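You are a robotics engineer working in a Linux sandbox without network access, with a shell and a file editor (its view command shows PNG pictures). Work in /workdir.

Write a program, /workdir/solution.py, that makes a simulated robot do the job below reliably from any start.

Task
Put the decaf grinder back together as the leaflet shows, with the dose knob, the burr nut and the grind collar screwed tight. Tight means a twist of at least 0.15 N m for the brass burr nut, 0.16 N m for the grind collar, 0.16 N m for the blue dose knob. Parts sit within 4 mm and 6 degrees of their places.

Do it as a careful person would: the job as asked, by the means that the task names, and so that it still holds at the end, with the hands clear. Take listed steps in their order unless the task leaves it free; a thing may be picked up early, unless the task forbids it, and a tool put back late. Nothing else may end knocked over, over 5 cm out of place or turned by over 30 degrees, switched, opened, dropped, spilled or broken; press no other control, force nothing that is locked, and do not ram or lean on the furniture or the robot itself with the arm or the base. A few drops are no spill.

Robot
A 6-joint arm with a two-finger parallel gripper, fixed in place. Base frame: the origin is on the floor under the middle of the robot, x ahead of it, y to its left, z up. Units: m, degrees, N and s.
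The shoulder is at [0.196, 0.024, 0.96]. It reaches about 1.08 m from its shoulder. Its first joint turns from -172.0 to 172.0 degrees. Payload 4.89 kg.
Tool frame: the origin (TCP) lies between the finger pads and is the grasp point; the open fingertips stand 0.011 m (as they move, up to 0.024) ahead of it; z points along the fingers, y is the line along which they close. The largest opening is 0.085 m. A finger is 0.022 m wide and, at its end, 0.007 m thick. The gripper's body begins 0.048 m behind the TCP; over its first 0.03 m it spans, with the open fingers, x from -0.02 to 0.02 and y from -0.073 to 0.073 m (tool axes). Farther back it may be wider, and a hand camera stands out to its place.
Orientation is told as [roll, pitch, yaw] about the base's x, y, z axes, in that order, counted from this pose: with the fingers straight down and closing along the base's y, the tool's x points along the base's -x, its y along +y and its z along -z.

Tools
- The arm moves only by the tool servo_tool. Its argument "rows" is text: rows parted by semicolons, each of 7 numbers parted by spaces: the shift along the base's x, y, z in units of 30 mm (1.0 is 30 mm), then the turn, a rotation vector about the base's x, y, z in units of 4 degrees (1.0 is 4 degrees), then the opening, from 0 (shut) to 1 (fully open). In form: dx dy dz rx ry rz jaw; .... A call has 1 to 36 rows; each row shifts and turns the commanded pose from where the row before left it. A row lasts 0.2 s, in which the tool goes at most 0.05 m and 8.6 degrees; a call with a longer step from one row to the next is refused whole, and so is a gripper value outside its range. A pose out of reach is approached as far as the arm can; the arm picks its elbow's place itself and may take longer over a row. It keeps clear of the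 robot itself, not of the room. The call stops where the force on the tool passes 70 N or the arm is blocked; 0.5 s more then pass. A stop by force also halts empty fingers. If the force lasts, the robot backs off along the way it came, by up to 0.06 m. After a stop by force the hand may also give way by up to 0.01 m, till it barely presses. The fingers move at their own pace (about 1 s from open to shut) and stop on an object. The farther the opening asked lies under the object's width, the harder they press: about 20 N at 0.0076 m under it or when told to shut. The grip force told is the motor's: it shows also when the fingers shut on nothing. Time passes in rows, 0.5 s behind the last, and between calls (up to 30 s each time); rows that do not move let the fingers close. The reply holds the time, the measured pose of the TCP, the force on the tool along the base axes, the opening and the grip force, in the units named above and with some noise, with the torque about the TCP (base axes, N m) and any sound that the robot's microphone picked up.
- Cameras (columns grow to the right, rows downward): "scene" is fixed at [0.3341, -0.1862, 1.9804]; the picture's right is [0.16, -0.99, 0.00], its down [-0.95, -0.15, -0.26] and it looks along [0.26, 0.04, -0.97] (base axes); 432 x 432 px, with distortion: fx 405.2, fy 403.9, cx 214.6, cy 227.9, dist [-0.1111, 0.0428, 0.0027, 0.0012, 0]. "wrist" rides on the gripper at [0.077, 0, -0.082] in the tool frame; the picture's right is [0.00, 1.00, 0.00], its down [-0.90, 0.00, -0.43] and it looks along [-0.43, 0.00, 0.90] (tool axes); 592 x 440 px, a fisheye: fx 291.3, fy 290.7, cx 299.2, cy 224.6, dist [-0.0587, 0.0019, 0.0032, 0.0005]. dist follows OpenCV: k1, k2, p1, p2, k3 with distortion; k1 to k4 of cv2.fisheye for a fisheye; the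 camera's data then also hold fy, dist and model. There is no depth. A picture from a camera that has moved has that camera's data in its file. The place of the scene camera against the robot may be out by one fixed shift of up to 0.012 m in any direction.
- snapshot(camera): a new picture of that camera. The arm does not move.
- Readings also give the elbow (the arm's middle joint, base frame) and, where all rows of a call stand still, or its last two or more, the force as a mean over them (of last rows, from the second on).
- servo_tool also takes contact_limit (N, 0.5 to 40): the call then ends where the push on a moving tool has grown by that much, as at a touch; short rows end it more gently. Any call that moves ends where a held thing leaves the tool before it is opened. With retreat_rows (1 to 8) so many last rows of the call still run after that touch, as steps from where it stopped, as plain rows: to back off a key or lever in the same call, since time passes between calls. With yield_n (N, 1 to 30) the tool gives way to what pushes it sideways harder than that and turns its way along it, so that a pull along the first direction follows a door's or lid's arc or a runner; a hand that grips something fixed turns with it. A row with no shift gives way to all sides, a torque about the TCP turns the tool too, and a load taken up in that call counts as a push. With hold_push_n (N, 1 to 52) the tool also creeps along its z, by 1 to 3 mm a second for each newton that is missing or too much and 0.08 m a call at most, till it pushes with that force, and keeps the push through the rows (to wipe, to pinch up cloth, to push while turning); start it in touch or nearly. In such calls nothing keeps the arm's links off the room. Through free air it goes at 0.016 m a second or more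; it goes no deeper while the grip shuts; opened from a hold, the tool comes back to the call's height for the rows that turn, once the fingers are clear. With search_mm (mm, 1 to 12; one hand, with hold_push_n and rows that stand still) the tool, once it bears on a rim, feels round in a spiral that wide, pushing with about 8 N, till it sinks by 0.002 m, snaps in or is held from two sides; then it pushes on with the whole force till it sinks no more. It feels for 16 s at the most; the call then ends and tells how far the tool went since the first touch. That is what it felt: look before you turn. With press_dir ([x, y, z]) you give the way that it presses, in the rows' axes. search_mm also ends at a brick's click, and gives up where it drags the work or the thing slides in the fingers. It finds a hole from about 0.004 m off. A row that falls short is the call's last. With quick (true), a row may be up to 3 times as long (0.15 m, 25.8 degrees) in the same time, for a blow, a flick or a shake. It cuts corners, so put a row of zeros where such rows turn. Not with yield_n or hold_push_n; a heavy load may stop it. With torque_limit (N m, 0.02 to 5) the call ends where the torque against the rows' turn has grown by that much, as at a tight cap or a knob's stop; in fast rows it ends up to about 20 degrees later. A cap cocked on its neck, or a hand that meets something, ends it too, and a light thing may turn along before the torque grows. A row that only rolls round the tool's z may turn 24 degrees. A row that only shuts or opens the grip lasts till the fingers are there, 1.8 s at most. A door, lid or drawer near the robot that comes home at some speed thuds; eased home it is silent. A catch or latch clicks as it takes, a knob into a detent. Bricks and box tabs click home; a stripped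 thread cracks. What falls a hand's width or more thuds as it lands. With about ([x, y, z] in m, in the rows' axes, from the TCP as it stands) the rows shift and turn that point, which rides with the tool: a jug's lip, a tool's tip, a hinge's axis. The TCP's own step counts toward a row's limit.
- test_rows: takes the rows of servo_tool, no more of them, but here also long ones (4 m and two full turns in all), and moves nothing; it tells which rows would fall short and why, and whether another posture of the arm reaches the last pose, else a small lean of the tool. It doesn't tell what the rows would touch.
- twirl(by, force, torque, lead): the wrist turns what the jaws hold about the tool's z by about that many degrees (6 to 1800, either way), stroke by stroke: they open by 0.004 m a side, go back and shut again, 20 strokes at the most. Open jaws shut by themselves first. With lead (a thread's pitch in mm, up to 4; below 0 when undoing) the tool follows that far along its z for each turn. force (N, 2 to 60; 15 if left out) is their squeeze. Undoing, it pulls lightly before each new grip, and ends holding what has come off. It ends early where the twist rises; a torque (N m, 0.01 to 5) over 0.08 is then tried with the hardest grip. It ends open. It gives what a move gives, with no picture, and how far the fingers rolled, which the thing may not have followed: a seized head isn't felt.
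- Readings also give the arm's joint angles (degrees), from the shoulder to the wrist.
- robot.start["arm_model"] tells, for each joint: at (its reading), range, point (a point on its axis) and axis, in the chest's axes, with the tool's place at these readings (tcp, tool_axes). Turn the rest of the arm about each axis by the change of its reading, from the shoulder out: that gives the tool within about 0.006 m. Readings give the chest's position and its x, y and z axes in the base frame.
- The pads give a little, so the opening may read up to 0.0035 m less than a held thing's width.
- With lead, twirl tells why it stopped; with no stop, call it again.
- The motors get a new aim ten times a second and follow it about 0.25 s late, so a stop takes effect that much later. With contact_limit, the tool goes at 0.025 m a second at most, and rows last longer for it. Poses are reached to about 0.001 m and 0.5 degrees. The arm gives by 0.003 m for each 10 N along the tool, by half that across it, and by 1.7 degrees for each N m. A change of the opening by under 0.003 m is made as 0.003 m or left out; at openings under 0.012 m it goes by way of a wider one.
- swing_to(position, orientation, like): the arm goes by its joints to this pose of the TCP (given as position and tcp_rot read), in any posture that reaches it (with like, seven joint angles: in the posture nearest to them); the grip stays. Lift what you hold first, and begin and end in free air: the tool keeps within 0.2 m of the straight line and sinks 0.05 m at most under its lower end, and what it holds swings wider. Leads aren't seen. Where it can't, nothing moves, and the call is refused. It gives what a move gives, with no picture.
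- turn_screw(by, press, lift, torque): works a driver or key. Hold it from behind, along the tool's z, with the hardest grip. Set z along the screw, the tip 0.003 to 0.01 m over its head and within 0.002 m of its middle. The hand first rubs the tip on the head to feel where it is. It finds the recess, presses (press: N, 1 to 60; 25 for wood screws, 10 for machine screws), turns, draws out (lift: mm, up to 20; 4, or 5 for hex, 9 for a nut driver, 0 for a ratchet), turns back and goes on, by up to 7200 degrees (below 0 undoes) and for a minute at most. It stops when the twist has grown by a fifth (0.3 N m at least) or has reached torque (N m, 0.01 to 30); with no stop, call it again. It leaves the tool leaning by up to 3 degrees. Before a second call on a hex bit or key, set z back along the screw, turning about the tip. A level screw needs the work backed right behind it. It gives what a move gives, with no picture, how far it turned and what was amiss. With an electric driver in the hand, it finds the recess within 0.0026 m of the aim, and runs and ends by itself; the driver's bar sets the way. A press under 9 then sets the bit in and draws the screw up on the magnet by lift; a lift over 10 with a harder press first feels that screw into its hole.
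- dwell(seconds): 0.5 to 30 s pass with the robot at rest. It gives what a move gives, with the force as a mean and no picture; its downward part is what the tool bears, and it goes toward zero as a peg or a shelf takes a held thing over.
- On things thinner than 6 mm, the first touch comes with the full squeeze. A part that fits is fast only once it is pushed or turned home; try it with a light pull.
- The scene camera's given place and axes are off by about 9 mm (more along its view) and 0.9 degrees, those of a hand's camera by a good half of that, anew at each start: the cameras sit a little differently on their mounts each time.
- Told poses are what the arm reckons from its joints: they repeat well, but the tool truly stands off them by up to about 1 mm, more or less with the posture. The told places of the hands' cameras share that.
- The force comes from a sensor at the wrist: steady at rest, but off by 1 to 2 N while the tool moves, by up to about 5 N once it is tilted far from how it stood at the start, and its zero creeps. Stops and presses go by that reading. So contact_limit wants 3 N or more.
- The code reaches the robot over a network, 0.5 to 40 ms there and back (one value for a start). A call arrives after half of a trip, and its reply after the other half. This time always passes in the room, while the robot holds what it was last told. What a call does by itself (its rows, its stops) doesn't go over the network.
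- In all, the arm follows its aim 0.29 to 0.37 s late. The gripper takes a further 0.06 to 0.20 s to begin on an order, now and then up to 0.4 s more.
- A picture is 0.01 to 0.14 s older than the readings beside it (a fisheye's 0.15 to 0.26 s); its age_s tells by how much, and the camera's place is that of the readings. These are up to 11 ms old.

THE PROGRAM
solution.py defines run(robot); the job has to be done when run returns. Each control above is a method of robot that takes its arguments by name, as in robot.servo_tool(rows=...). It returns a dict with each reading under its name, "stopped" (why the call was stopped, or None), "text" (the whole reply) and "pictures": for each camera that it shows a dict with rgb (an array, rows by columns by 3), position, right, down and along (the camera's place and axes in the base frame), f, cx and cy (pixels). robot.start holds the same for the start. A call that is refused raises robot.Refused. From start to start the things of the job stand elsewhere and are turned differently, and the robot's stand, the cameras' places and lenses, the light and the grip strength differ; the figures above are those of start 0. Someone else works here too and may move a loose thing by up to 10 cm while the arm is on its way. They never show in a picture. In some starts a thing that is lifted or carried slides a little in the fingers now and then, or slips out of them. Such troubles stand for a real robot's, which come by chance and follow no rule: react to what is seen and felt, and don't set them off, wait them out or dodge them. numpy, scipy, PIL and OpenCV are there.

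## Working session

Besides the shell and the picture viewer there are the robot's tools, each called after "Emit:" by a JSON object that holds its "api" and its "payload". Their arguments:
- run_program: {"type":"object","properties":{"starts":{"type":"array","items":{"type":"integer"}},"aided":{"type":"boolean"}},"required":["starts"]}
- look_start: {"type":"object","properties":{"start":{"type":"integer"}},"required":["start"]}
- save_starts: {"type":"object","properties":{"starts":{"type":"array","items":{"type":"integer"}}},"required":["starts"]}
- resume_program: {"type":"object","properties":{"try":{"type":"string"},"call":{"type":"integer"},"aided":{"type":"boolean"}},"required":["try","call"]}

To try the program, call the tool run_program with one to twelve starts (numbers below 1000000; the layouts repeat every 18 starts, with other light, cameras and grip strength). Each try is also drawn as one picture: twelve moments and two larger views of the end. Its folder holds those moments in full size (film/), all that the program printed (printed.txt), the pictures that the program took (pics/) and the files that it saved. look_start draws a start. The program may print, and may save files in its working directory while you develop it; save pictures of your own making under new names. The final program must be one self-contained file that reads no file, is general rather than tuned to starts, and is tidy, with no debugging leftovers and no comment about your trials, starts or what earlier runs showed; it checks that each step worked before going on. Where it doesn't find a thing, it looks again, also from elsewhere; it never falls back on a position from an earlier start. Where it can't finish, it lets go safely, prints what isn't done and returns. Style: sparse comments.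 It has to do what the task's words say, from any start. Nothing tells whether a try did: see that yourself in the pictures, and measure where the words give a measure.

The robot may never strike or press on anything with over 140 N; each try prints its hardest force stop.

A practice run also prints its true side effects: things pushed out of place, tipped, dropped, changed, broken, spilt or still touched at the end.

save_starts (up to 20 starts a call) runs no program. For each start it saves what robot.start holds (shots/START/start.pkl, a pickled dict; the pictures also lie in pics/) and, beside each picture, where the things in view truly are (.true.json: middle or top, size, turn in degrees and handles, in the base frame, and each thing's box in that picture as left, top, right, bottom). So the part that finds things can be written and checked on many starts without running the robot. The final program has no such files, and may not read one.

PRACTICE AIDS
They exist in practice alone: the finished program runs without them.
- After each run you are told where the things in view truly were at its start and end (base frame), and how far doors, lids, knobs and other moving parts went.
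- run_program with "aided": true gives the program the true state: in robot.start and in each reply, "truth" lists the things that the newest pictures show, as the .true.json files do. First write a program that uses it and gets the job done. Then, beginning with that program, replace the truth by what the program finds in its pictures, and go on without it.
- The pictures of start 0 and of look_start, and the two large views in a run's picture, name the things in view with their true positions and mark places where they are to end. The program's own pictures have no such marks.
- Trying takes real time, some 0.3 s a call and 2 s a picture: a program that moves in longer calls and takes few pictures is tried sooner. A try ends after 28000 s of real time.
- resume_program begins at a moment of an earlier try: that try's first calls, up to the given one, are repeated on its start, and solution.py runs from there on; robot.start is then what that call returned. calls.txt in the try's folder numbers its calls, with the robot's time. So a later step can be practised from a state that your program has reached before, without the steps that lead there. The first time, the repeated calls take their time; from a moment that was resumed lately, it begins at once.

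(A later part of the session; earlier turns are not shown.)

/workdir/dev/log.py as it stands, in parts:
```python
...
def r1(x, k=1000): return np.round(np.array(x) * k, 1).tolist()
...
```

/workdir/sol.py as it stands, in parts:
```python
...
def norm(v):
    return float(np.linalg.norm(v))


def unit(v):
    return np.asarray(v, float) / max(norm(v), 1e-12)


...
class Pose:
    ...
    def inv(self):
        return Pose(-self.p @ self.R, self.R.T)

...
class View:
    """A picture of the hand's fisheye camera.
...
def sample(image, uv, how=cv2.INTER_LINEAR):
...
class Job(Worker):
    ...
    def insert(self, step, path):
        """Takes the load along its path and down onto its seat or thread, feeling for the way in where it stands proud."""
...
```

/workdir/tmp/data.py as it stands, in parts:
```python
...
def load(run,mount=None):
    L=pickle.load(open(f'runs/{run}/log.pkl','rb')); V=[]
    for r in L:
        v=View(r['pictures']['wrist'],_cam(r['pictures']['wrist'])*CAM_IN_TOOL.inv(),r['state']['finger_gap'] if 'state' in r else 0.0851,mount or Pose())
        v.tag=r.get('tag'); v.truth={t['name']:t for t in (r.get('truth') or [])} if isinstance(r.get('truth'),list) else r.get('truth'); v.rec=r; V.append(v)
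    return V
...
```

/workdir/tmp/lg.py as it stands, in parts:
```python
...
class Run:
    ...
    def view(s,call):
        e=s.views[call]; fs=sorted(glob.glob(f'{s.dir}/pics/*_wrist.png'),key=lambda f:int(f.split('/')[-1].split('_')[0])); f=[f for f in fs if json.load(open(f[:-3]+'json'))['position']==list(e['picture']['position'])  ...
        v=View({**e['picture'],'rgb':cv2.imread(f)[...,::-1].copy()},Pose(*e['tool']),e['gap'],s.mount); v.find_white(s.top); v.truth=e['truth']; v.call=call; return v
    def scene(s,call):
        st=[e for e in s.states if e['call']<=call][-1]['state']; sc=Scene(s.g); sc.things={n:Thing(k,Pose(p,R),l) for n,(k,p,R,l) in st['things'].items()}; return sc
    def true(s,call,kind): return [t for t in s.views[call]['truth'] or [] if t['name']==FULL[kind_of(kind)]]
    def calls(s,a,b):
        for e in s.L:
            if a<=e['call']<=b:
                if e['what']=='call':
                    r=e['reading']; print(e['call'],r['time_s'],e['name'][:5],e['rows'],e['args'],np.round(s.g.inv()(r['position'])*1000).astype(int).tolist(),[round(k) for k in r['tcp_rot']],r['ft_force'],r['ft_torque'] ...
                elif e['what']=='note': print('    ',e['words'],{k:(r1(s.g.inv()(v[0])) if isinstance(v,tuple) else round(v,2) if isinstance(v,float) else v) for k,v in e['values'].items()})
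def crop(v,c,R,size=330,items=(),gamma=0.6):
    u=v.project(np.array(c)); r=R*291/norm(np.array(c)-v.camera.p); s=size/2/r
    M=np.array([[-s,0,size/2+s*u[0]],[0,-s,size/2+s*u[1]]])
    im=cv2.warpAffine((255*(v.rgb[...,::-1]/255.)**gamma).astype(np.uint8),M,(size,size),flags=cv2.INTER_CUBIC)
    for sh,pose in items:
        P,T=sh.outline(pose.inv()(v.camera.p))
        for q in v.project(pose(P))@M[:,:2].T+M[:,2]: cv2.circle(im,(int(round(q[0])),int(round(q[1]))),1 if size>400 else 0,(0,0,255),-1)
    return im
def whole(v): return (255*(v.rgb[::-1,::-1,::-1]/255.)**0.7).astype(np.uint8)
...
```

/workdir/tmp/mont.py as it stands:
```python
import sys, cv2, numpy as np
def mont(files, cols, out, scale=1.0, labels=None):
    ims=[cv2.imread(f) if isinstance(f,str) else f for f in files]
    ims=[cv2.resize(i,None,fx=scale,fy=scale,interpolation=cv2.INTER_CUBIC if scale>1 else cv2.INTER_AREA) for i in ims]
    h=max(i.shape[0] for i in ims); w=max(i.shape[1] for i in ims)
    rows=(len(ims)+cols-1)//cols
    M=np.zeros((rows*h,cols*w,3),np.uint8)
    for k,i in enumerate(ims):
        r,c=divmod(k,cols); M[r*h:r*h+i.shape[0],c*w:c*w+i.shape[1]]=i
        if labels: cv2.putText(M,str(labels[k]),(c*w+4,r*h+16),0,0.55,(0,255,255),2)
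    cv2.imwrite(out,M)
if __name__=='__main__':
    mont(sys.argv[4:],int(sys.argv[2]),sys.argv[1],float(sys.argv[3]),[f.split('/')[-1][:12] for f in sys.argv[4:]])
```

View /workdir/tmp/o.png

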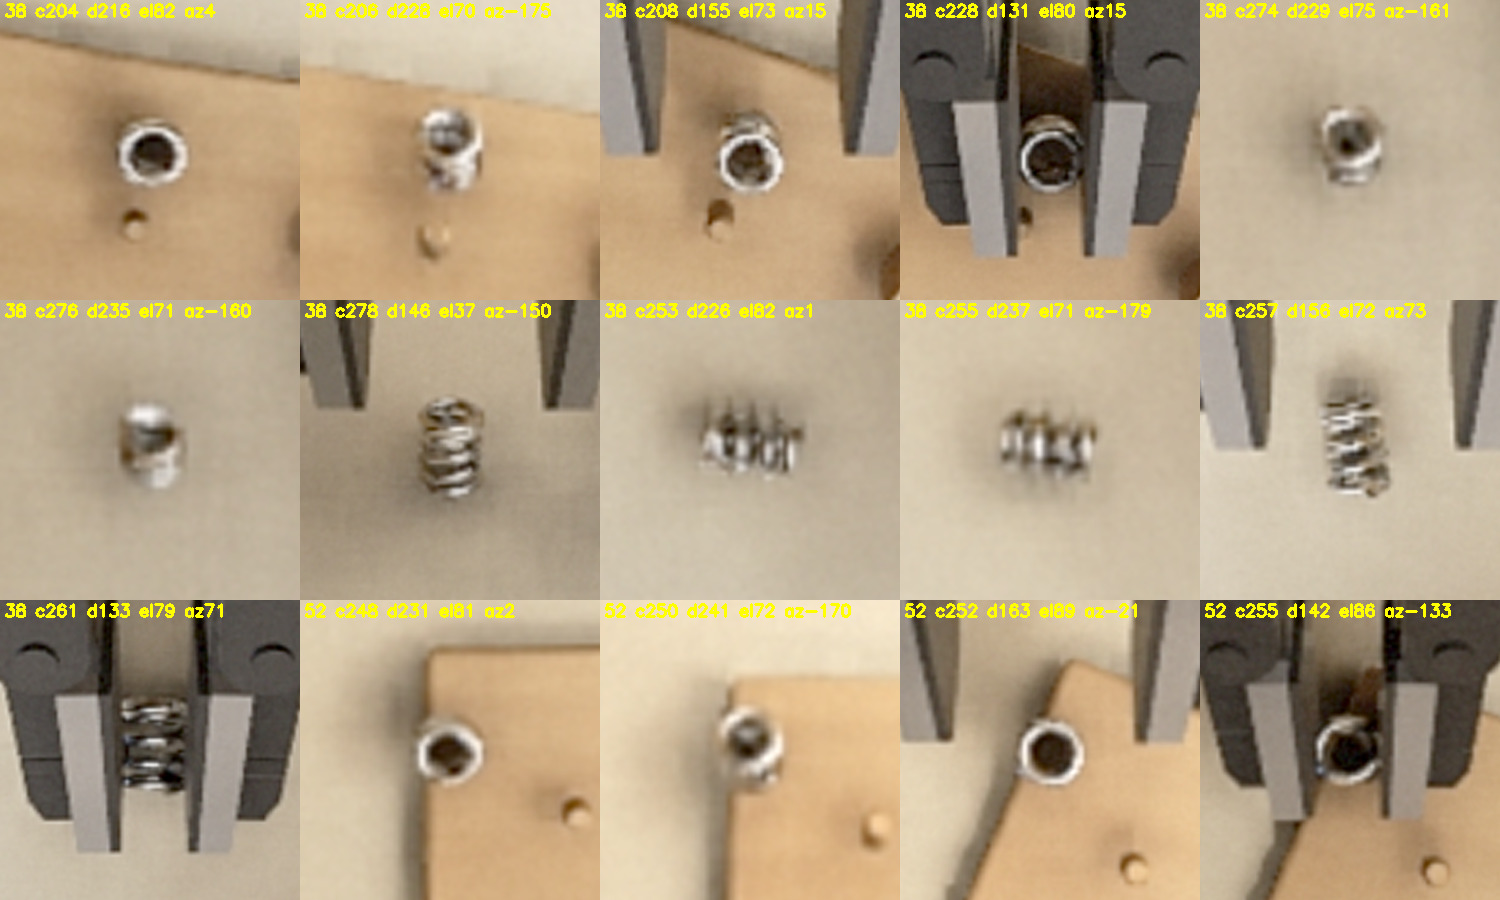

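```bash
cd /workdir && python3 tmp/n1.py pan 012_start41 | cut -c1-330; python3 tmp/lg.py 012_start41 28 62 | cut -c1-260
```

```text
== 012_start41
29 ('sight', 'pan')  score 0.85 pose [-205.3, -298.7, -0.3] yaw 101.2 tilt 0.0 old [-204.4, -299.0, -0.5] yaw 101.3 tilt 0.0 [([-203.4, -308.4, 13.1], 11.0, 0, [0.0, 26.0])]
31 ('sight', 'pan')  score 0.83 pose [-205.1, -299.0, -0.5] yaw 101.3 tilt 0.0 old [-205.3, -298.7, -0.3] yaw 101.2 tilt 0.0 [([-203.4, -308.4, 13.1], 11.0, 0, [0.0, 26.0])]
34 ('gripped', 'pan')  pose [-205.4, -299.0, -0.8] yaw 101.0 tilt 0.0 old [-205.7, -299.1, -0.5] yaw 101.3 tilt 0.0 [([-203.4, -308.4, 13.1], 11.0, 0, [0.0, 26.0])]
43 ('search', ['pan']) {'pan': (0.83, [-205.3, -295.8, -0.8], 0)} [([-204.4, -305.4, 13.1], 11.0, 0, [0.0, 26.0])]
45 ('sight', 'pan')  score 0.85 pose [-206.0, -296.2, -0.4] yaw 101.1 tilt 0.0 old [-205.3, -295.8, -0.8] yaw 101.2 tilt 0.0 [([-204.4, -305.4, 13.1], 11.0, 0, [0.0, 26.0])]
47 ('sight', 'pan')  score 0.83 pose [-205.9, -296.1, -0.4] yaw 101.2 tilt 0.0 old [-206.0, -296.2, -0.4] yaw 101.1 tilt 0.0 [([-204.4, -305.4, 13.1], 11.0, 0, [0.0, 26.0])]
50 ('gripped', 'pan')  pose [-205.9, -296.2, -0.9] yaw 101.1 tilt 0.0 old [-206.1, -296.2, -0.4] yaw 101.2 tilt 0.0 [([-204.4, -305.4, 13.1], 11.0, 0, [0.0, 26.0])]
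53 ('hover', 'pan')  pose [-176.3, 95.5, 49.5] yaw 0.3 tilt 0.3 old [-176.3, 95.5, 50.5] yaw 0.3 tilt 0.3 [([-186.2, 95.6, 64.1], -90.0, 0, [51.0, 77.0])]
58 ('lowered', 'pan')  h -1.6 pose [-120.6, 0.2, 16.4] yaw -0.2 tilt 0.1 
61 ('seen', 'pan')  score 0.62 pose [-120.6, 5.2, 18.0] yaw 4.6 tilt 0.0 old [-121.0, 0.0, 18.0] yaw 0.0 tilt 0.0 [([-130.3, 0.6, 31.1], -90.0, 0, [18.0, 44.0])]
63 ('seen', 'pan')  score 0.19 pose [-119.6, -0.0, 18.0] yaw -0.5 tilt 0.0 old [-121.0, 0.0, 18.0] yaw 0.0 tilt 0.0 [([-130.3, 0.6, 31.1], -90.0, 0, [18.0, 44.0])]
67 ('sight', 'pan')  score 0.00 pose [-120.6, 5.2, 18.0] yaw 4.6 tilt 0.0 old [-120.6, 5.2, 18.0] yaw 4.6 tilt 0.0 [([-130.3, 0.6, 31.1], -90.0, 0, [18.0, 44.0])]
105 ('search', ['pan']) {'pan': (0.52, [-119.7, 3.3, 17.7], 0)} [([-130.3, 0.6, 31.1], -90.0, 0, [18.0, 44.0])]
107 ('sight', 'pan')  score 0.00 pose [-119.7, 3.3, 17.7] yaw 3.1 tilt 0.0 old [-119.7, 3.3, 17.7] yaw 3.1 tilt 0.0 [([-130.3, 0.6, 31.1], -90.0, 0, [18.0, 44.0])]
113 ('search', ['pan']) {'pan': (0.41, [-121.0, 5.0, 18.0], 0)} [([-130.3, 0.6, 31.1], -90.0, 0, [18.0, 44.0])]
115 ('sight', 'pan')  score 0.43 pose [-123.4, 2.0, 18.0] yaw -89.6 tilt 0.0 old [-121.0, 5.0, 18.0] yaw -89.4 tilt 0.0 [([-130.3, 0.6, 31.1], -90.0, 0, [18.0, 44.0])]
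117 ('sight', 'pan')  score 0.35 pose [-120.5, 3.2, 17.9] yaw -87.1 tilt 0.0 old [-123.4, 2.0, 18.0] yaw -89.6 tilt 0.0 [([-130.3, 0.6, 31.1], -90.0, 0, [18.0, 44.0])]
124 ('sight', 'pan')  score 0.39 pose [-123.1, 1.7, 18.0] yaw -89.5 tilt 0.0 old [-120.5, 3.2, 17.9] yaw -87.1 tilt 0.0 [([-130.3, 0.6, 31.1], -90.0, 0, [18.0, 44.0])]
126 ('sight', 'pan')  score 0.33 pose [-120.4, 3.0, 17.9] yaw -86.5 tilt 0.0 old [-123.1, 1.7, 18.0] yaw -89.5 tilt 0.0 [([-130.3, 0.6, 31.1], -90.0, 0, [18.0, 44.0])]
133 ('sight', 'pan')  score 0.43 pose [-123.1, 1.9, 18.0] yaw -89.8 tilt 0.0 old [-120.4, 3.0, 17.9] yaw -86.5 tilt 0.0 [([-130.3, 0.6, 31.1], -90.0, 0, [18.0, 44.0])]
135 ('sight', 'pan')  score 0.32 pose [-120.4, 3.1, 17.8] yaw -87.1 tilt 0.0 old [-123.1, 1.9, 18.0] yaw -89.8 tilt 0.0 [([-130.3, 0.6, 31.1], -90.0, 0, [18.0, 44.0])]
144 ('sight', 'pan')  score 0.40 pose [-123.0, 1.8, 18.0] yaw -89.7 tilt 0.0 old [-120.4, 3.1, 17.8] yaw -87.1 tilt 0.0 [([-130.3, 0.6, 31.1], -90.0, 0, [18.0, 44.0])]
146 ('sight', 'pan')  score 0.26 pose [-119.7, 4.2, 17.9] yaw -85.6 tilt 0.0 old [-123.0, 1.8, 18.0] yaw -89.7 tilt 0.0 [([-130.3, 0.6, 31.1], -90.0, 0, [18.0, 44.0])]
150 ('sight', 'pan')  score 0.23 pose [-123.4, 1.7, 18.0] yaw -89.9 tilt 0.0 old [-123.0, 1.8, 18.0] yaw -89.7 tilt 0.0 [([-130.3, 0.6, 31.1], -90.0, 0, [18.0, 44.0])]
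152 ('sight', 'pan')  score 0.39 pose [-122.3, 5.0, 18.1] yaw -90.2 tilt 0.0 old [-123.0, 1.8, 18.0] yaw -89.7 tilt 0.0 [([-130.3, 0.6, 31.1], -90.0, 0, [18.0, 44.0])]
159 ('sight', 'pan')  score 0.36 pose [-123.1, 2.3, 18.0] yaw -89.6 tilt 0.0 old [-122.3, 5.0, 18.1] yaw -90.2 tilt 0.0 [([-130.3, 0.6, 31.1], -90.0, 0, [18.0, 44.0])]
161 ('sight', 'pan')  score 0.37 pose [-121.0, 3.8, 17.8] yaw -87.5 tilt 0.0 old [-123.1, 2.3, 18.0] yaw -89.6 tilt 0.0 [([-130.3, 0.6, 31.1], -90.0, 0, [18.0, 44.0])]
28 74.1 servo 10 {} [-170, -353, 150] [0, 0, -54] [0.1, 0.4, 0.3] [-0.06, 0.05, 0.01] 85.2  
     ('stray', 'ring') {'score': 0.47}
     ('stray', 'star') {'score': 0.59}
     ('stray', 'sweeper') {'score': 0.82}
     ('sight', 'pan') {'score': 0.85, 'pose': [-205.3, -298.7, -0.3], 'old': [-204.4, -299.0, -0.5]}
30 77.3 servo 10 {} [-189, -379, 65] [0, 30, -79] [0.8, 0.9, 0.3] [-0.12, 0.08, 0.07] 36.8  
     ('sight', 'pan') {'score': 0.83, 'pose': [-205.1, -299.0, -0.5], 'old': [-205.3, -298.7, -0.3]}
32 79.7 servo 8 {'contact_limit': 5} [-193, -363, 35] [0, 30, -79] [0.3, 0.5, 0.5] [-0.09, 0.03, 0.02] 36.8  
33 81.2 servo 1 {} [-193, -363, 35] [0, 30, -79] [0.4, 0.6, 1.3] [-0.12, 0.02, 0.04] 22.0  
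     ('gripped', 'pan') {'pose': [-205.4, -299.0, -0.8], 'old': [-205.7, -299.1, -0.5], 'tool': [-193.0, -362.8, 35.0]}
35 82.8 servo 36 {} [-193, -363, 124] [0, 30, -79] [1.1, 0.9, 0.3] [-0.12, 0.15, 0.1] 0.0 stopped in row 5: the held thing left the tool; the commande 
36 84.3 servo 1 {} [-193, -363, 125] [0, 30, -79] [0.6, 0.7, 0.2] [-0.08, 0.07, 0.04] 30.0  
37 86.2 servo 6 {} [-188, -388, 167] [0, 30, -79] [0.7, 1.2, -0.1] [-0.14, 0.1, 0.06] 30.0  
38 90.3 servo 17 {} [-236, -389, 221] [0, 0, 0] [0.4, -0.1, 0.0] [0.03, 0.04, 0.0] 30.0  
40 92.5 servo 7 {} [-96, -299, 220] [0, 0, 0] [-0.6, 0.0, 0.3] [-0.01, -0.09, 0.0] 30.0  
42 94.6 servo 7 {} [-235, -210, 220] [0, 0, 0] [0.5, -0.5, -0.1] [0.09, 0.06, 0.0] 30.0  
     ('search', ['pan']) {'found': {'pan': (0.8305410867302884, array([ 0.51509258, -0.39647578,  0.73900563]), 0.0)}}
44 98.1 servo 10 {} [-172, -350, 149] [0, 0, -54] [0.5, 0.1, 0.3] [-0.02, 0.08, 0.02] 30.0  
     ('stray', 'ring') {'score': 0.55}
     ('stray', 'star') {'score': 0.61}
     ('stray', 'sweeper') {'score': 0.82}
     ('sight', 'pan') {'score': 0.85, 'pose': [-206.0, -296.2, -0.4], 'old': [-205.3, -295.8, -0.8]}
46 101.3 servo 10 {} [-190, -376, 65] [0, 30, -79] [0.9, 1.2, 0.4] [-0.16, 0.11, 0.09] 36.0  
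     ('sight', 'pan') {'score': 0.83, 'pose': [-205.9, -296.1, -0.4], 'old': [-206.0, -296.2, -0.4]}
48 103.7 servo 8 {'contact_limit': 5} [-193, -360, 35] [0, 30, -79] [0.6, 0.7, 0.4] [-0.09, 0.06, 0.08] 36.0  
49 105.2 servo 1 {} [-193, -360, 35] [0, 30, -79] [0.8, 0.5, 0.8] [-0.07, 0.14, 0.11] 22.0  
     ('gripped', 'pan') {'pose': [-205.9, -296.2, -0.9], 'old': [-206.1, -296.2, -0.4], 'tool': [-193.5, -359.6, 34.7]}
51 113.4 servo 36 {} [-226, 89, 206] [0, 30, -178] [-0.1, -0.3, 0.0] [0.05, 0.04, 0.0] 22.0  
52 116.9 servo 14 {} [-242, 95, 86] [0, 30, -180] [0.4, 0.1, 0.2] [0.0, 0.14, -0.01] 22.0  
     ('hover', 'pan') {'pose': [-176.3, 95.5, 49.5], 'old': [-176.3, 95.5, 50.5]}
54 119.9 servo 9 {} [-185, 0, 67] [0, 30, 180] [0.1, -0.1, -0.3] [0.01, 0.06, -0.03] 22.0  
55 121.0 servo 2 {} [-185, 0, 66] [0, 30, 180] [0.2, -0.3, -0.6] [0.05, 0.05, -0.01] 22.0  
56 122.1 servo 2 {} [-186, -1, 67] [0, 30, -179] [0.2, 0.1, -0.1] [0.01, 0.09, -0.01] 22.0  
57 123.2 servo 2 {} [-186, 1, 67] [0, 30, 180] [0.2, -0.1, -0.2] [0.02, 0.08, -0.02] 22.0  
58 124.9 servo 4 {'contact_limit': 4} [-185, 0, 53] [0, 30, 180] [0.5, 0.1, 1.1] [0.0, 0.1, 0.01] 22.0 stopped in row 4: the force on the tool changed by as much a 
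     ('lowered', 'pan') {'height': np.float64(-0.0), 'pose': [-120.6, 0.2, 16.4]}
59 126.0 servo 1 {} [-185, 0, 53] [0, 30, 180] [0.1, -0.3, 0.8] [0.05, 0.04, 0.0] 30.0  
60 127.9 servo 6 {} [-210, 1, 96] [0, 30, 180] [0.5, -0.3, 0.7] [0.07, 0.09, -0.02] 30.0  
     ('seen', 'pan') {'score': 0.62, 'pose': [-120.6, 5.2, 18.0], 'old': [-121.0, 0.0, 18.0]}
62 132.8 servo 20 {} [-154, -50, 151] [0, 0, -115] [0.1, 0.4, 0.1] [-0.08, 0.03, 0.0] 30.0  
```

```bash
cd /workdir && python3 tmp/n1.py spring 012_start43 | tail -8| cut -c1-400;  python3 tmp/n1.py star 012_start49 | cut -c1-330;  python3 tmp/n1.py hopper 012_start51 | cut -c1-330; python3 - <<'EOF'
import sys; sys.path.insert(0,'tmp')
from n1 import *
for n in ('012_start49','012_start51'):
    R=Run(n); st=R.states[-1]['state']
    for k,(kind,p,Rm,l) in st['things'].items():
        P=R.g.inv()*Pose(p,Rm); print(n,k,r1(P.p),round(P.yaw),round(P.tilt))
EOF
```

```text
230 ('gripped', 'spring 2')  pose [-80.7, 234.4, 0.0] yaw 0.0 tilt 0.0 old [-80.7, 234.4, 0.0] yaw 0.0 tilt 0.0 [([-80.9, 234.2, 8.8], -18.0, 0, [0.0, 16.0])]
233 ('lowered', 'spring 2')  h 0.3 pose [-21.8, 37.9, 187.8] yaw -15.2 tilt 0.2 
236 ('seen', 'spring 2')  score 0.80 pose [-22.2, 37.4, 187.5] yaw -15.0 tilt 0.0 old [-22.0, 38.1, 187.5] yaw -15.0 tilt 0.0 [([-23.0, 38.2, 196.8], -19.0, 0, [188.0, 204.0]), ([-269.0, 0.3, 8.8], -29.0, 0, [0.0, 16.0])]
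241 ('sight', 'spring 3')  score 0.97 pose [-269.1, 0.3, 0.0] yaw 0.0 tilt 0.0 old [-269.4, 0.3, 0.0] yaw 0.0 tilt 0.0 [([-269.0, 0.3, 8.8], -29.0, 0, [0.0, 16.0])]
243 ('sight', 'spring 3')  score 0.96 pose [-269.4, 0.3, 0.0] yaw 0.0 tilt 0.0 old [-269.1, 0.3, 0.0] yaw 0.0 tilt 0.0 [([-269.0, 0.3, 8.8], -29.0, 0, [0.0, 16.0])]
246 ('gripped', 'spring 3')  pose [-269.5, -0.0, 0.0] yaw 0.0 tilt 0.0 old [-269.5, -0.0, 0.0] yaw 0.0 tilt 0.0 [([-268.0, 0.3, 8.8], -38.0, 0, [0.0, 16.0])]
288 ('search', ['spring 3']) {} []
326 ('search', ['spring 3']) {} []
== 012_start49
85 ('search', ['star']) {} [([-126.2, -155.4, 13.5], -52.1, 0, [0.0, 26.0])]
== 012_start51
305 ('sight', 'hopper')  score 0.82 pose [234.8, -64.0, -0.3] yaw 0.0 tilt 0.0 old [234.8, -63.5, 0.4] yaw 0.0 tilt 0.0 [([234.5, -63.8, 50.1], 2.9, 0, [0.0, 100.0])]
307 ('sight', 'hopper')  score -0.01 pose [234.8, -63.3, 0.0] yaw 0.0 tilt 0.0 old [234.8, -64.0, -0.3] yaw 0.0 tilt 0.0 [([339.5, -62.9, 38.1], 4.9, 61, [-35.0, 112.0])]
311 ('sight', 'hopper')  score -0.01 pose [235.8, -64.7, 5.0] yaw 0.0 tilt 0.0 old [234.8, -64.0, -0.3] yaw 0.0 tilt 0.0 [([339.5, -62.9, 38.1], 4.9, 61, [-35.0, 112.0])]
317 ('search', ['hopper']) {'hopper': (0.4, [297.6, -65.7, 13.3], 60)} [([339.5, -62.9, 38.1], 4.9, 61, [-35.0, 112.0])]
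319 ('sight', 'hopper')  score 0.45 pose [296.8, -66.0, 13.2] yaw 2.3 tilt 60.5 old [297.6, -65.7, 13.3] yaw 2.0 tilt 60.5 [([339.5, -62.9, 38.1], 4.9, 61, [-35.0, 112.0])]
012_start49 grinder [0.0, 0.0, 0.0] 0 0
012_start49 leaflet [0.0, 0.0, 0.0] 0 0
012_start49 hopper lid [263.8, -257.7, -0.1] 0 0
012_start49 doser lid [-43.9, -390.9, -0.3] 0 0
012_start49 collar [20.9, 411.9, 0.0] 0 0
012_start49 burr [-262.2, -8.1, 0.3] 0 0
012_start49 board [-165.0, 190.1, -0.2] -90 0
012_start49 hopper [-9.0, -144.5, 14.1] 161 60
012_start49 ring [-74.9, -269.7, -0.4] 0 0
012_start49 carrier [83.3, 204.5, 0.5] 99 0
012_start49 knob [-8.7, 302.1, 0.0] 0 0
012_start49 pin [7.7, 137.8, 0.1] 0 0
012_start49 nut [-34.9, 192.1, -0.0] 0 0
012_start49 stand [44.2, -173.9, -0.2] 0 0
012_start49 guard [136.7, -348.8, -0.0] 0 0
012_start49 sweeper [-228.9, -116.1, 0.2] 48 0
012_start49 spring 1 [-230.6, 96.2, 0.0] 0 0
012_start49 spring 2 [-97.1, 105.7, 5.2] 45 90
012_start49 spring 3 [-91.7, 267.1, 0.0] 0 0
012_start49 pan [-118.9, 2.5, 18.0] 1 0
012_start51 grinder [0.0, 0.0, 0.0] 0 0
012_start51 leaflet [0.0, 0.0, 0.0] 0 0
012_start51 hopper lid [94.6, -305.7, 0.0] 0 0
012_start51 hopper [234.8, -63.5, 0.4] 0 0
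012_start51 board [-164.2, 190.2, -0.2] -90 0
012_start51 stand [44.4, -173.8, -0.2] 0 0
012_start51 guard [236.0, -380.9, 0.4] 0 0
012_start51 pan [-124.9, -1.9, 17.9] -1 0
012_start51 star [-120.7, 0.2, 95.0] 30 0
012_start51 sweeper [-119.7, 0.0, 121.0] 89 0
012_start51 knob [-120.2, -0.0, 137.0] -30 0
012_start51 ring [-120.1, -0.4, 95.1] 30 0
012_start51 doser lid [-119.9, -0.4, 151.5] 45 0
012_start51 burr [0.3, 0.2, 170.6] -15 0
012_start51 nut [-0.2, -0.7, 196.1] -45 0
012_start51 spring 1 [44.0, 0.0, 187.5] 0 0
012_start51 spring 2 [-22.0, 38.1, 187.5] -45 0
012_start51 spring 3 [-22.0, -38.1, 187.5] -45 0
012_start51 carrier [0.2, -0.4, 183.8] 120 0
012_start51 collar [-0.1, 0.4, 178.3] -30 0
012_start51 pin [-0.7, -68.0, 150.0] -105 0
```

```bash
cd /workdir && python3 tmp/lg.py 012_start51 302 320 | cut -c1-260; python3 tmp/lg.py 012_start43 240 256 | cut -c1-260; cat > tmp/s2.py <<'EOF'
import sys; sys.path.insert(0,'tmp')
from n1 import *
ims=[];lab=[]
for run,calls in (('012_start51',(305,307,319)),('012_start43',(246,252,256)),('012_start41',(61,63)),('012_start49',(85,))):
    R=Run(run)
    for c in calls:
        c=max(k for k in R.views if k<=c); v=R.view(c)
        ims.append(whole(v)); lab.append(f'{run[-2:]} c{c}')
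mont(ims,3,'tmp/o.png',1,lab)
EOF
python3 tmp/s2.py
```

```text
     ('seen', 'pin') {'score': 0.64, 'pose': [-0.7, -68.0, 150.0], 'old': [0.0, -69.0, 150.0]}
303 967.5 servo 1 {} [-1, -75, 255] [0, 0, -90] [0.1, 0.4, -1.5] [-0.07, 0.01, -0.01] 22.4  
304 970.8 servo 13 {} [288, -77, 200] [0, 0, -14] [-0.8, 0.6, -0.3] [-0.09, -0.12, 0.01] 22.4  
     ('sight', 'hopper') {'score': 0.82, 'pose': [234.8, -64.0, -0.3], 'old': [234.8, -63.5, 0.4]}
306 973.2 servo 6 {} [221, -116, 141] [0, 0, -15] [0.2, 0.9, -0.2] [-0.14, 0.04, 0.01] 16.4  
     ('sight', 'hopper') {'score': -0.01, 'pose': [234.8, -63.3, 0.0], 'old': [234.8, -64.0, -0.3]}
308 974.2 servo 1 {} [221, -116, 141] [0, 0, -15] [0.3, 0.7, -0.2] [-0.11, 0.06, 0.01] 16.4  
309 976.1 servo 6 {} [221, -116, 192] [0, 0, -15] [-0.4, 0.6, -0.9] [-0.09, -0.04, 0.0] 16.4  
310 977.8 servo 5 {} [288, -78, 199] [0, 0, -14] [-0.6, 0.4, -0.7] [-0.07, -0.08, 0.01] 16.4  
     ('sight', 'hopper') {'score': -0.01, 'pose': [235.8, -64.7, 5.0], 'old': [234.8, -64.0, -0.3]}
312 979.8 servo 6 {} [205, -154, 220] [0, 0, 0] [0.6, 1.0, -0.9] [-0.15, 0.1, 0.0] 16.4  
314 981.9 servo 7 {} [316, -57, 220] [0, 0, 0] [-0.7, -0.5, -0.2] [0.06, -0.1, -0.01] 16.4  
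316 984.0 servo 7 {} [204, 26, 341] [0, 0, 0] [-0.7, 1.3, -0.5] [-0.18, -0.1, -0.01] 16.4  
     ('search', ['hopper']) {'found': {'hopper': (0.39815605200249726, array([ 0.91815398, -0.06582513,  0.75316018]), 60.5)}}
318 989.9 servo 8 {} [321, -60, 210] [0, 0, -13] [-0.4, 1.0, 0.0] [-0.16, -0.06, -0.01] 16.4  
     ('sight', 'hopper') {'score': 0.45, 'pose': [296.8, -66.0, 13.2], 'old': [297.6, -65.7, 13.3]}
320 994.4 servo 15 {} [-198, -150, 420] [0, 0, 0] [0.8, 0.8, -1.4] [-0.11, 0.11, 0.01] 16.4  
240 775.3 servo 9 {} [-270, 0, 149] [0, 0, -13] [0.1, -0.3, -0.5] [0.08, 0.01, 0.02] 19.2  
     ('sight', 'spring 3') {'score': 0.97, 'pose': [-269.1, 0.3, 0.0], 'old': [-269.4, 0.3, 0.0]}
242 778.4 servo 5 {} [-269, 0, 59] [0, 0, -15] [0.3, 0.1, -0.5] [0.02, 0.05, 0.02] 25.2  
     ('sight', 'spring 3') {'score': 0.96, 'pose': [-269.4, 0.3, 0.0], 'old': [-269.1, 0.3, 0.0]}
244 780.9 servo 8 {'contact_limit': 5} [-269, 0, 28] [0, 0, -15] [-0.3, -0.3, 0.1] [0.07, -0.06, 0.03] 25.2  
245 782.4 servo 1 {} [-269, 1, 28] [0, 0, -15] [-0.1, -0.3, 0.1] [0.08, -0.03, 0.02] 11.2  
     ('gripped', 'spring 3') {'pose': [-269.5, -0.0, 0.0], 'old': [-269.5, -0.0, 0.0], 'tool': [-269.3, -0.1, 28.5]}
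247 790.6 servo 36 {} [-94, -121, 173] [0, 0, -15] [-0.4, -0.4, -0.5] [0.08, -0.06, 0.0] 11.2  
248 792.6 servo 13 {} [-44, -64, 253] [0, 0, -15] [-0.2, 0.4, 0.4] [-0.05, -0.03, -0.01] 0.0 stopped in row 7: the held thing left the tool; the commande ['heard: thud, thud']
249 793.9 servo 1 {} [-44, -64, 253] [0, 0, -15] [-0.4, 0.1, -0.1] [0.0, -0.06, -0.01] 18.7  
250 795.8 servo 6 {} [-44, -65, 303] [0, 0, -15] [0.0, -0.4, -0.6] [0.1, 0.01, -0.02] 18.7  
251 797.8 servo 6 {} [-74, -154, 220] [0, 0, 0] [-0.2, 0.1, 0.1] [0.03, -0.03, 0.02] 18.7  
253 800.0 servo 7 {} [65, -65, 219] [0, 0, 0] [-1.2, -0.4, -0.3] [0.09, -0.19, -0.01] 18.7  
255 803.1 servo 11 {} [-74, 26, 261] [0, 0, 0] [0.1, -0.3, 0.2] [0.07, 0.0, 0.01] 18.7  
```

View /workdir/tmp/o.png

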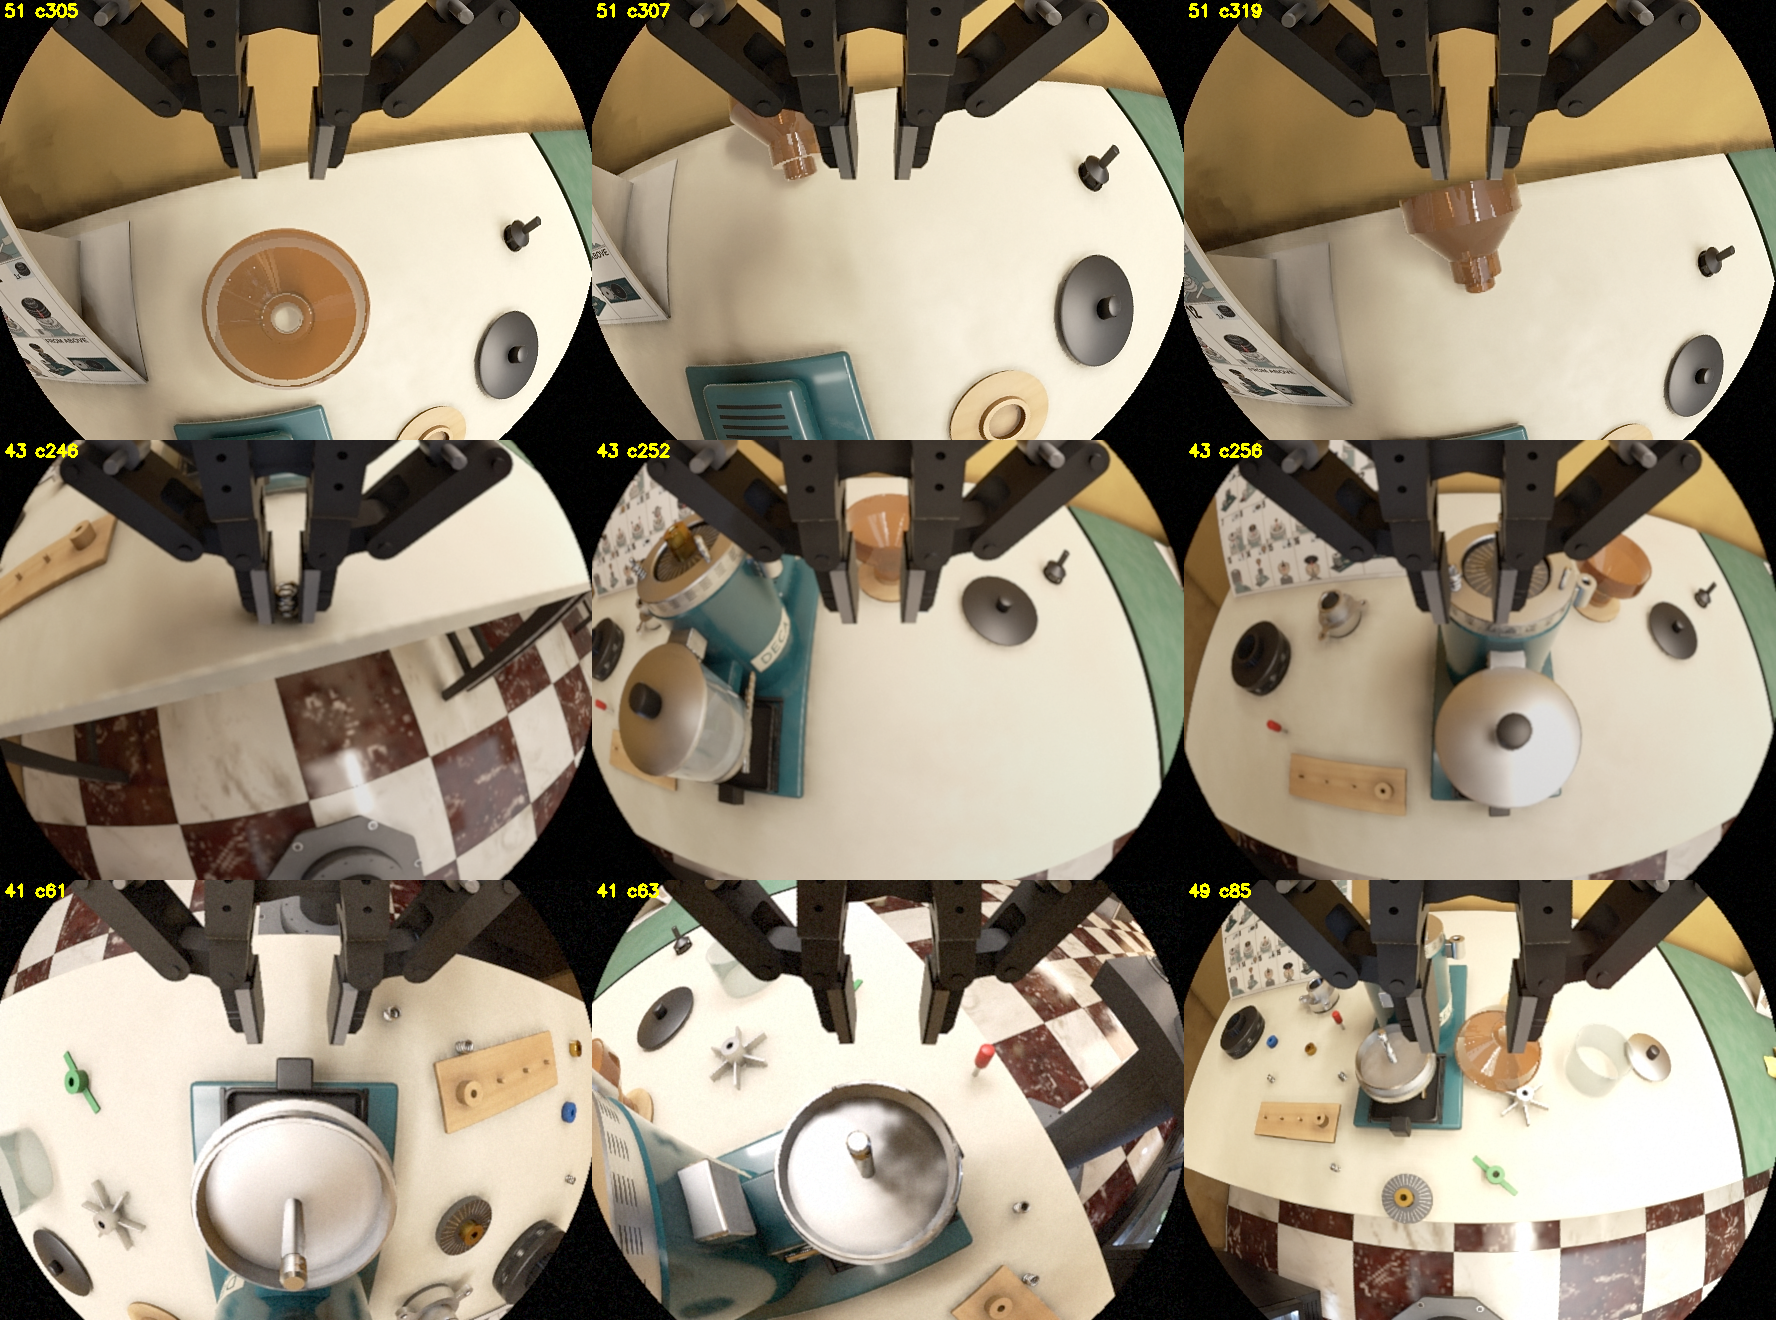

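```bash
cd /workdir && python3 tmp/drops.py 011; cat tmp/slips.py; python3 tmp/slips.py 010;  python3 tmp/slips.py 012
```

```text
26 pan        c  35 t 1.6 |-166 -252   81 -> -177 -296   13 tilt   0 
27 pan        c  37 t 2.0 |-167 -249   99 -> -178 -288   14 tilt   0 
30 pan        c  36 t 2.2 |-166 -253  100 -> -184 -294   14 tilt   0 
31 pan        c  36 t 1.0 |-174 -291   82 -> -190 -335   14 tilt   0 
32 pan        c  37 t 1.6 |-169 -241  136 -> -182 -313   14 tilt   0 
20 star       c  52 t 1.2 | -90 -130  122 ->  -71 -151   13 tilt   0 
22 star       c  52 t 3.2 |-130  -20  182 -> ? FAIL
26 star       c  90 t 3.6 |-130  -20  182 -> -141 -258   13 tilt   0 
30 star       c  79 t 4.2 | -76 -134  123 ->  -72 -139   14 tilt   0 
32 star       c  72 t 2.2 |-128 -144   94 -> -125 -142   14 tilt   0 
20 sweeper    c 114 t 4.8 |-140  -79  135 -> -140 -112   11 tilt  90 FAIL
22 sweeper    c 141 t 3.2 |-120   -0  182 -> ? FAIL
26 sweeper    c 157 t 3.4 |-120    0  161 -> -120    0  129 tilt   0 
27 sweeper    c 107 t 3.0 |-120    1  182 -> -163 -118   12 tilt  90 FAIL
30 sweeper    c 111 t 4.4 |-130  -16  174 -> -210 -140   12 tilt  90 FAIL
32 sweeper    c 105 t 1.6 |-160  -20  160 -> -215  -24    9 tilt   0 
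23 knob       c  93 t 4.4 |-130   40  160 ->   41   85   14 tilt  90 FAIL
26 knob       c 183 t 3.0 |-120   -0  162 -> -128   22  107 tilt  90 FAIL
27 knob       c 218 t 4.6 |-125   15  162 -> -145   56   32 tilt  43 
30 knob       c 201 t 4.0 |-170  101  115 -> -232  118    7 tilt 180 
31 knob       c 128 t 3.6 |-150   90  128 ->  -59  102    8 tilt   0 
32 knob       c 143 t 7.0 |-166  100  122 -> -199   98   12 tilt 154 
20 ring       c 223 t 6.2 |-120   -1  183 -> -118   27  127 tilt  33 FAIL
26 ring       c 272 t 5.6 |-141  -30  184 -> -257 -220   31 tilt 180 
27 ring       c 308 t 3.4 |-160 -126  104 -> -168 -165   32 tilt   0 
30 ring       c 237 t 1.8 |-140 -191   58 -> -140 -214   32 tilt   0 
31 ring       c 189 t 4.0 |-140  -90  164 -> -169 -104   44 tilt  17 FAIL
32 ring       c 183 t 3.4 |-140  -91  164 -> -164 -112   41 tilt  12 FAIL
22 doser lid  c 471 t 7.6 |-140 -100  171 -> -146 -134   15 tilt   0 
30 doser lid  c 274 t 4.2 |-140 -170   65 -> -139 -194   16 tilt   0 
20 burr       c 493 t 3.0 |   0   71  224 ->  -15  115   13 tilt   0 FAIL
22 burr       c 509 t 4.0 |  -0    0  221 ->   17   44  201 tilt   0 
23 burr       c 207 t 3.2 |   0   30  225 -> ? 
26 burr       c 323 t 0.4 | -73  134  113 ->  -73  134   13 tilt   0 
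27 burr       c 360 t 8.2 |   0    0  221 ->   -0   -0  184 tilt   0 
30 burr       c 312 t 4.0 | -30   -1  225 ->  -80   -3  188 tilt  30 FAIL
31 burr       c 277 t 2.0 |-200  -11  164 -> -555  -30 -707 tilt  53 FAIL
32 burr       c 271 t 5.2 | -80   91  225 ->  -85  104   31 tilt   2 FAIL
20 nut        c 565 t 3.2 | -40  209   40 ->  -49  260    7 tilt   0 
22 nut        c 604 t 0.6 | -90  330   14 -> -113  378    7 tilt   0 FAIL
23 nut        c 248 t 7.2 |   0   -0  221 -> ? 
26 nut        c 367 t 1.2 | -30  200  106 ->  -35  212    7 tilt   0 
27 nut        c 404 t 3.0 | -99 -110  170 -> -122 -139    8 tilt   0 
30 nut        c 402 t 2.0 | -80   99  180 ->  -75   91    7 tilt 180 FAIL
31 nut        c 366 t 4.2 |  -0    0  225 ->   -9   20  182 tilt  90 FAIL
32 nut        c 359 t 5.6 |  -1    1  221 ->  -11   10  177 tilt 180 FAIL
20 spring 1   c 606 t 3.4 | -60    0  222 -> ? FAIL
20 spring 3   c 816 t 9.2 | -22  -38  224 ->  -50   -8  196 tilt   0 FAIL
22 spring 1   c 686 t 4.2 |  40   40  225 ->   40   73   26 tilt   0 FAIL
22 spring 2   c 711 t 7.8 | -22   38  225 ->  -14  293    6 tilt  90 FAIL
22 spring 3   c 790 t 6.0 | -21  -37  254 ->  -85 -318    6 tilt  90 FAIL
23 spring 2   c 298 t 3.8 | -31  100  201 -> ? 
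26 spring 1   c 413 t 6.2 |  42   14  225 ->  112  311    6 tilt  90 FAIL
26 spring 2   c 505 t 0.4 | -70  410   14 ->  -86  448    8 tilt   0 
26 spring 3   c 552 t 6.4 | -22  -38  224 ->  -41  -19  196 tilt   0 FAIL
27 spring 1   c 447 t 5.8 |  40   49  224 ->   40   69   27 tilt   0 FAIL
27 spring 2   c 471 t 3.4 | -40  190  128 ->  -48  204    9 tilt   0 
27 spring 3   c 509 t 3.6 | -60  -80  225 ->  -47 -208    7 tilt  90 
30 spring 1   c 426 t 7.0 |  39   50  225 ->   82  155    7 tilt  90 
30 spring 3   c 517 t 6.0 | -23  -38  225 -> -238   51    7 tilt  90 FAIL
31 spring 1   c 427 t 5.6 |  44   -0  225 ->   43    8  197 tilt   0 
31 spring 2   c 499 t 3.4 | -60   71  222 ->  -76   84    9 tilt   0 FAIL
31 spring 3   c 526 t 2.8 | -30  -11  225 -> -189  220   15 tilt  90 FAIL
22 carrier    c 948 t 3.6 |   0   19  225 ->    1   98   27 tilt   0 FAIL
23 carrier    c 351 t 4.0 |   0    0  224 -> ? FAIL
26 carrier    c 762 t 3.6 |   0   89  225 ->   39   98   32 tilt  70 FAIL
27 carrier    c 565 t 3.2 |  -1   50  225 ->   21  153   28 tilt   0 
30 carrier    c 594 t 3.4 |  -1   -0  225 ->  116  262   28 tilt   0 
31 carrier    c 614 t 1.6 |  43  191  166 ->  130  124   28 tilt   0 
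32 carrier    c 525 t 3.0 | -15  233   78 ->   -2  229   28 tilt   0 
20 collar     c 923 t 6.8 |  -0   41  251 ->  110  462   29 tilt   0 
22 collar     c1162 t 2.2 |   0  230   14 -> ? FAIL
23 collar     c 440 t 4.6 |   0   90  225 -> ? FAIL
26 collar     c 851 t 7.4 |  10  384   21 ->    8  397   29 tilt   0 
27 collar     c 602 t 6.6 |   0   15  251 ->   56  389   30 tilt   0 
31 collar     c 693 t 6.2 |   0   91  251 ->    2  152   30 tilt   0 FAIL
32 collar     c 559 t 5.8 |   1   60  252 ->   -7  492   30 tilt   0 
20 pin        c 988 t 2.4 |-161   70  141 -> -256  214    7 tilt  90 
23 pin        c 540 t 5.4 | -48 -118  187 -> ? 
26 pin        c 912 t 9.4 |   1  -68  229 ->   57 -147    7 tilt  90 FAIL
30 pin        c 903 t 3.0 |  -0  -69  223 ->  -19  -93    8 tilt  90 FAIL
32 pin        c 613 t 0.8 |  -9  106  160 ->   -8  103    8 tilt  90 
20 hopper     c1023 t 2.2 |  91  -93  190 ->  106 -150   42 tilt  50 FAIL
23 hopper     c 575 t 4.0 |   1   -1  250 -> ? FAIL
26 hopper     c1001 t 1.8 | 101 -107  160 ->  179  -82   38 tilt  61 FAIL
30 hopper     c 982 t 2.6 |  91  -90  201 -> ? 
32 hopper     c 654 t 4.2 |  59  -60  251 ->   85 -108   51 tilt   0 
30 guard      c1100 t 6.6 | 101 -110  247 -> ? 
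32 guard      c 701 t 1.4 | 219 -360   14 ->  219 -436   31 tilt   0 
27 hopper lid c 799 t 4.8 |  88  -90  342 ->  115 -104   29 tilt   8 FAIL
30 hopper lid c1244 t 7.6 |  60  -60  338 -> ? FAIL
32 hopper lid c 739 t 2.2 | 180 -196   35 ->  179 -210   16 tilt   0 
import sys; sys.path.insert(0,'tmp')
from n1 import *
tot=0
for d in sorted(sum([glob.glob(f'runs/{n}_start*') for n in sys.argv[1:]],[])):
    R=Run(d); last=None
    for i,e in enumerate(R.L):
        if e['what']=='note' and e['words'][0]=='gripped': last=e; tot+=1
        if e['what']=='call' and 'left the tool' in (e['reading']['stopped'] or ''):
            name=last['words'][1]; r=e['reading']; g=R.g.inv()
            tool=g*Pose(*last['values']['tool'])
            nxt=[k for k in R.L[i:] if k['what']=='view' and [t for t in k['truth'] or [] if t['name']==FULL[kind_of(name)]]][:1]
            print(d[5:],name,'call',e['call'],f"dt {r['time_s']-last['time']:.1f}",'from',np.round(tool.p*1000).astype(int),'at',np.round(g(r['position'])*1000).astype(int),'->',tr(R,nxt[0]['call'],name) if nxt else None, [x[:60] for x in e['extra']])
print('picks',tot)
010_start0 pin call 296 dt 2.5 from [-244  183   55] at [-166  166  107] -> [([-113.6, 186.8, 7.3], -88.9, 90, [-2.0, 17.0])] []
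010_start0 hopper lid call 362 dt 1.6 from [ 104 -345   38] at [  77 -318   57] -> [([102.3, -344.9, 15.3], -113.9, 0, [0.0, 29.0])] []
010_start12 knob call 90 dt 4.4 from [-161  375   27] at [-161  100  145] -> [([-170.7, 122.7, 28.8], 78.1, 0, [22.0, 35.0])] []
010_start3 star call 56 dt 1.8 from [-124 -160   39] at [-124 -160  158] -> [([-123.8, -165.1, 13.8], -83.0, 0, [0.0, 26.0])] []
010_start6 pan call 35 dt 2.0 from [-214 -413   35] at [-208 -414  122] -> [([-213.8, -383.0, 13.6], 13.7, 0, [0.0, 26.0])] []
010_start8 star call 51 dt 2.0 from [-116 -153   39] at [-116 -154  160] -> [([-109.2, -149.5, 13.7], 14.9, 0, [0.0, 26.0])] []
010_start8 star call 67 dt 1.6 from [-109 -150   39] at [-109 -150  134] -> [([-113.2, -148.5, 13.7], 9.9, 0, [0.0, 26.0])] []
010_start8 ring call 144 dt 4.8 from [ -11 -264   67] at [-152  -88  167] -> [([-133.2, -135.5, 31.7], -89.1, 0, [0.0, 62.0])] []
010_start8 nut call 226 dt 2.9 from [-59 261  28] at [-38 198 135] -> [([-72.8, 219.4, 7.7], -10.1, 0, [0.0, 13.0])] []
picks 73
012_start41 pan call 35 dt 1.6 from [-193 -363   35] at [-193 -363  124] -> [([-204.4, -305.4, 13.1], 11.0, 0, [0.0, 26.0])] []
012_start43 nut call 171 dt 2.6 from [-246  169   27] at [-158  200   57] -> [([-212.9, 253.3, 7.8], 76.0, 180, [0.0, 13.0])] []
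012_start43 spring 3 call 248 dt 10.2 from [-269    0   28] at [-44 -64 253] -> [([-23.0, 38.2, 196.8], -19.0, 0, [188.0, 204.0])] ['heard: thud, thud']
picks 85
```

```bash
cd /workdir
cat > tmp/s3.py <<'EOF'
import sys; sys.path.insert(0,'tmp')
from n1 import *
data=[]
for d in sorted(glob.glob('runs/01[012]_start*')):
    R=Run(d); calls=sorted(R.views)
    idx={}
    fs=sorted(glob.glob(f'{R.dir}/pics/*_wrist.png'),key=lambda f:int(f.split('/')[-1].split('_')[0]))
    for f in fs[::-1]:
        j=json.load(open(f[:-3]+'json')); idx[tuple(j['position']),j['age_s']]=f
    pickle.dump({c:idx[tuple(e['picture']['position']),e['picture']['age_s']] for c,e in R.views.items()},open(d+'/index.pkl','wb'))
EOF
python3 tmp/s3.py && python3 - <<'EOF'
import sys; sys.path.insert(0,'tmp')
from ed import *
s=open('tmp/lg.py').read()
i=s.index("        e=s.views[call]; fs="); j=s.index("        v=View({**e")
s=s[:i]+"""        e=s.views[call]
        if not hasattr(s,'index'):
            import os
            if not os.path.exists(s.dir+'/index.pkl'):
                idx={}
                for f in sorted(glob.glob(f'{s.dir}/pics/*_wrist.png'),key=lambda f:-int(f.split('/')[-1].split('_')[0])):
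                    j=json.load(open(f[:-3]+'json')); idx[tuple(j['position']),j['age_s']]=f
                pickle.dump({c:idx[tuple(k['picture']['position']),k['picture']['age_s']] for c,k in s.views.items()},open(s.dir+'/index.pkl','wb'))
            s.index=pickle.load(open(s.dir+'/index.pkl','rb'))
        f=s.index[call]
"""+s[j:]
open('tmp/lg.py','w').write(s)
EOF
cat tmp/ed.py; cat > tmp/s4.py <<'EOF'
import sys; sys.path.insert(0,'tmp')
from n1 import *
import random
random.seed(1)
S=[]
for d in sorted(glob.glob('runs/01[012]_start*')):
    R=Run(d); seen=set()
    for c,e in R.views.items():
        cam=np.array(e['picture']['position'])
        for t in R.true(c,'spring'):
            p=np.array(t['centre']); dd=cam-p
            if norm(dd)<0.26 and unit(dd)[2]>0.8:
                key=(tuple(np.round(p,2)),tuple(np.round(unit(dd)*4)),norm(dd)<0.18)
                if key not in seen: seen.add(key); S.append((d,c,t))
print(len(S),sum(t.get('tilt',0)>45 for _,_,t in S))
pickle.dump(S,open('tmp/springs.pkl','wb'))
ims=[];lab=[]
pick=random.sample([s for s in S if 45<s[2].get('tilt',0)<135],20)+random.sample([s for s in S if s[2].get('tilt',0)<45 and s[2]['centre'][2]<0.8],20)+random.sample([s for s in S if s[2]['centre'][2]>0.9],20)
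for d,c,t in pick:
    v=Run(d).view(c); p=np.array(t['centre']); dd=v.camera.p-p
    ims.append(crop(v,p,0.016,160,gamma=0.8)); lab.append(f'd{norm(dd)*1000:.0f} e{math.degrees(math.asin(unit(dd)[2])):.0f} t{t.get("tilt",0)}')
mont(ims,10,'tmp/o.png',1,lab)
EOF
python3 tmp/s4.py
```

```text
def sub(path, *pairs):
    s=open(path).read()
    for a,b in zip(pairs[::2],pairs[1::2]):
        assert s.count(a)>=1,(path,a[:60])
        s=s.replace(a,b)
    open(path,'w').write(s)
def cut(path,a,b,new):
    s=open(path).read(); i=s.index(a); j=s.index(b,i) if b else len(s)
    open(path,'w').write(s[:i]+new+s[j:])
496 57
```

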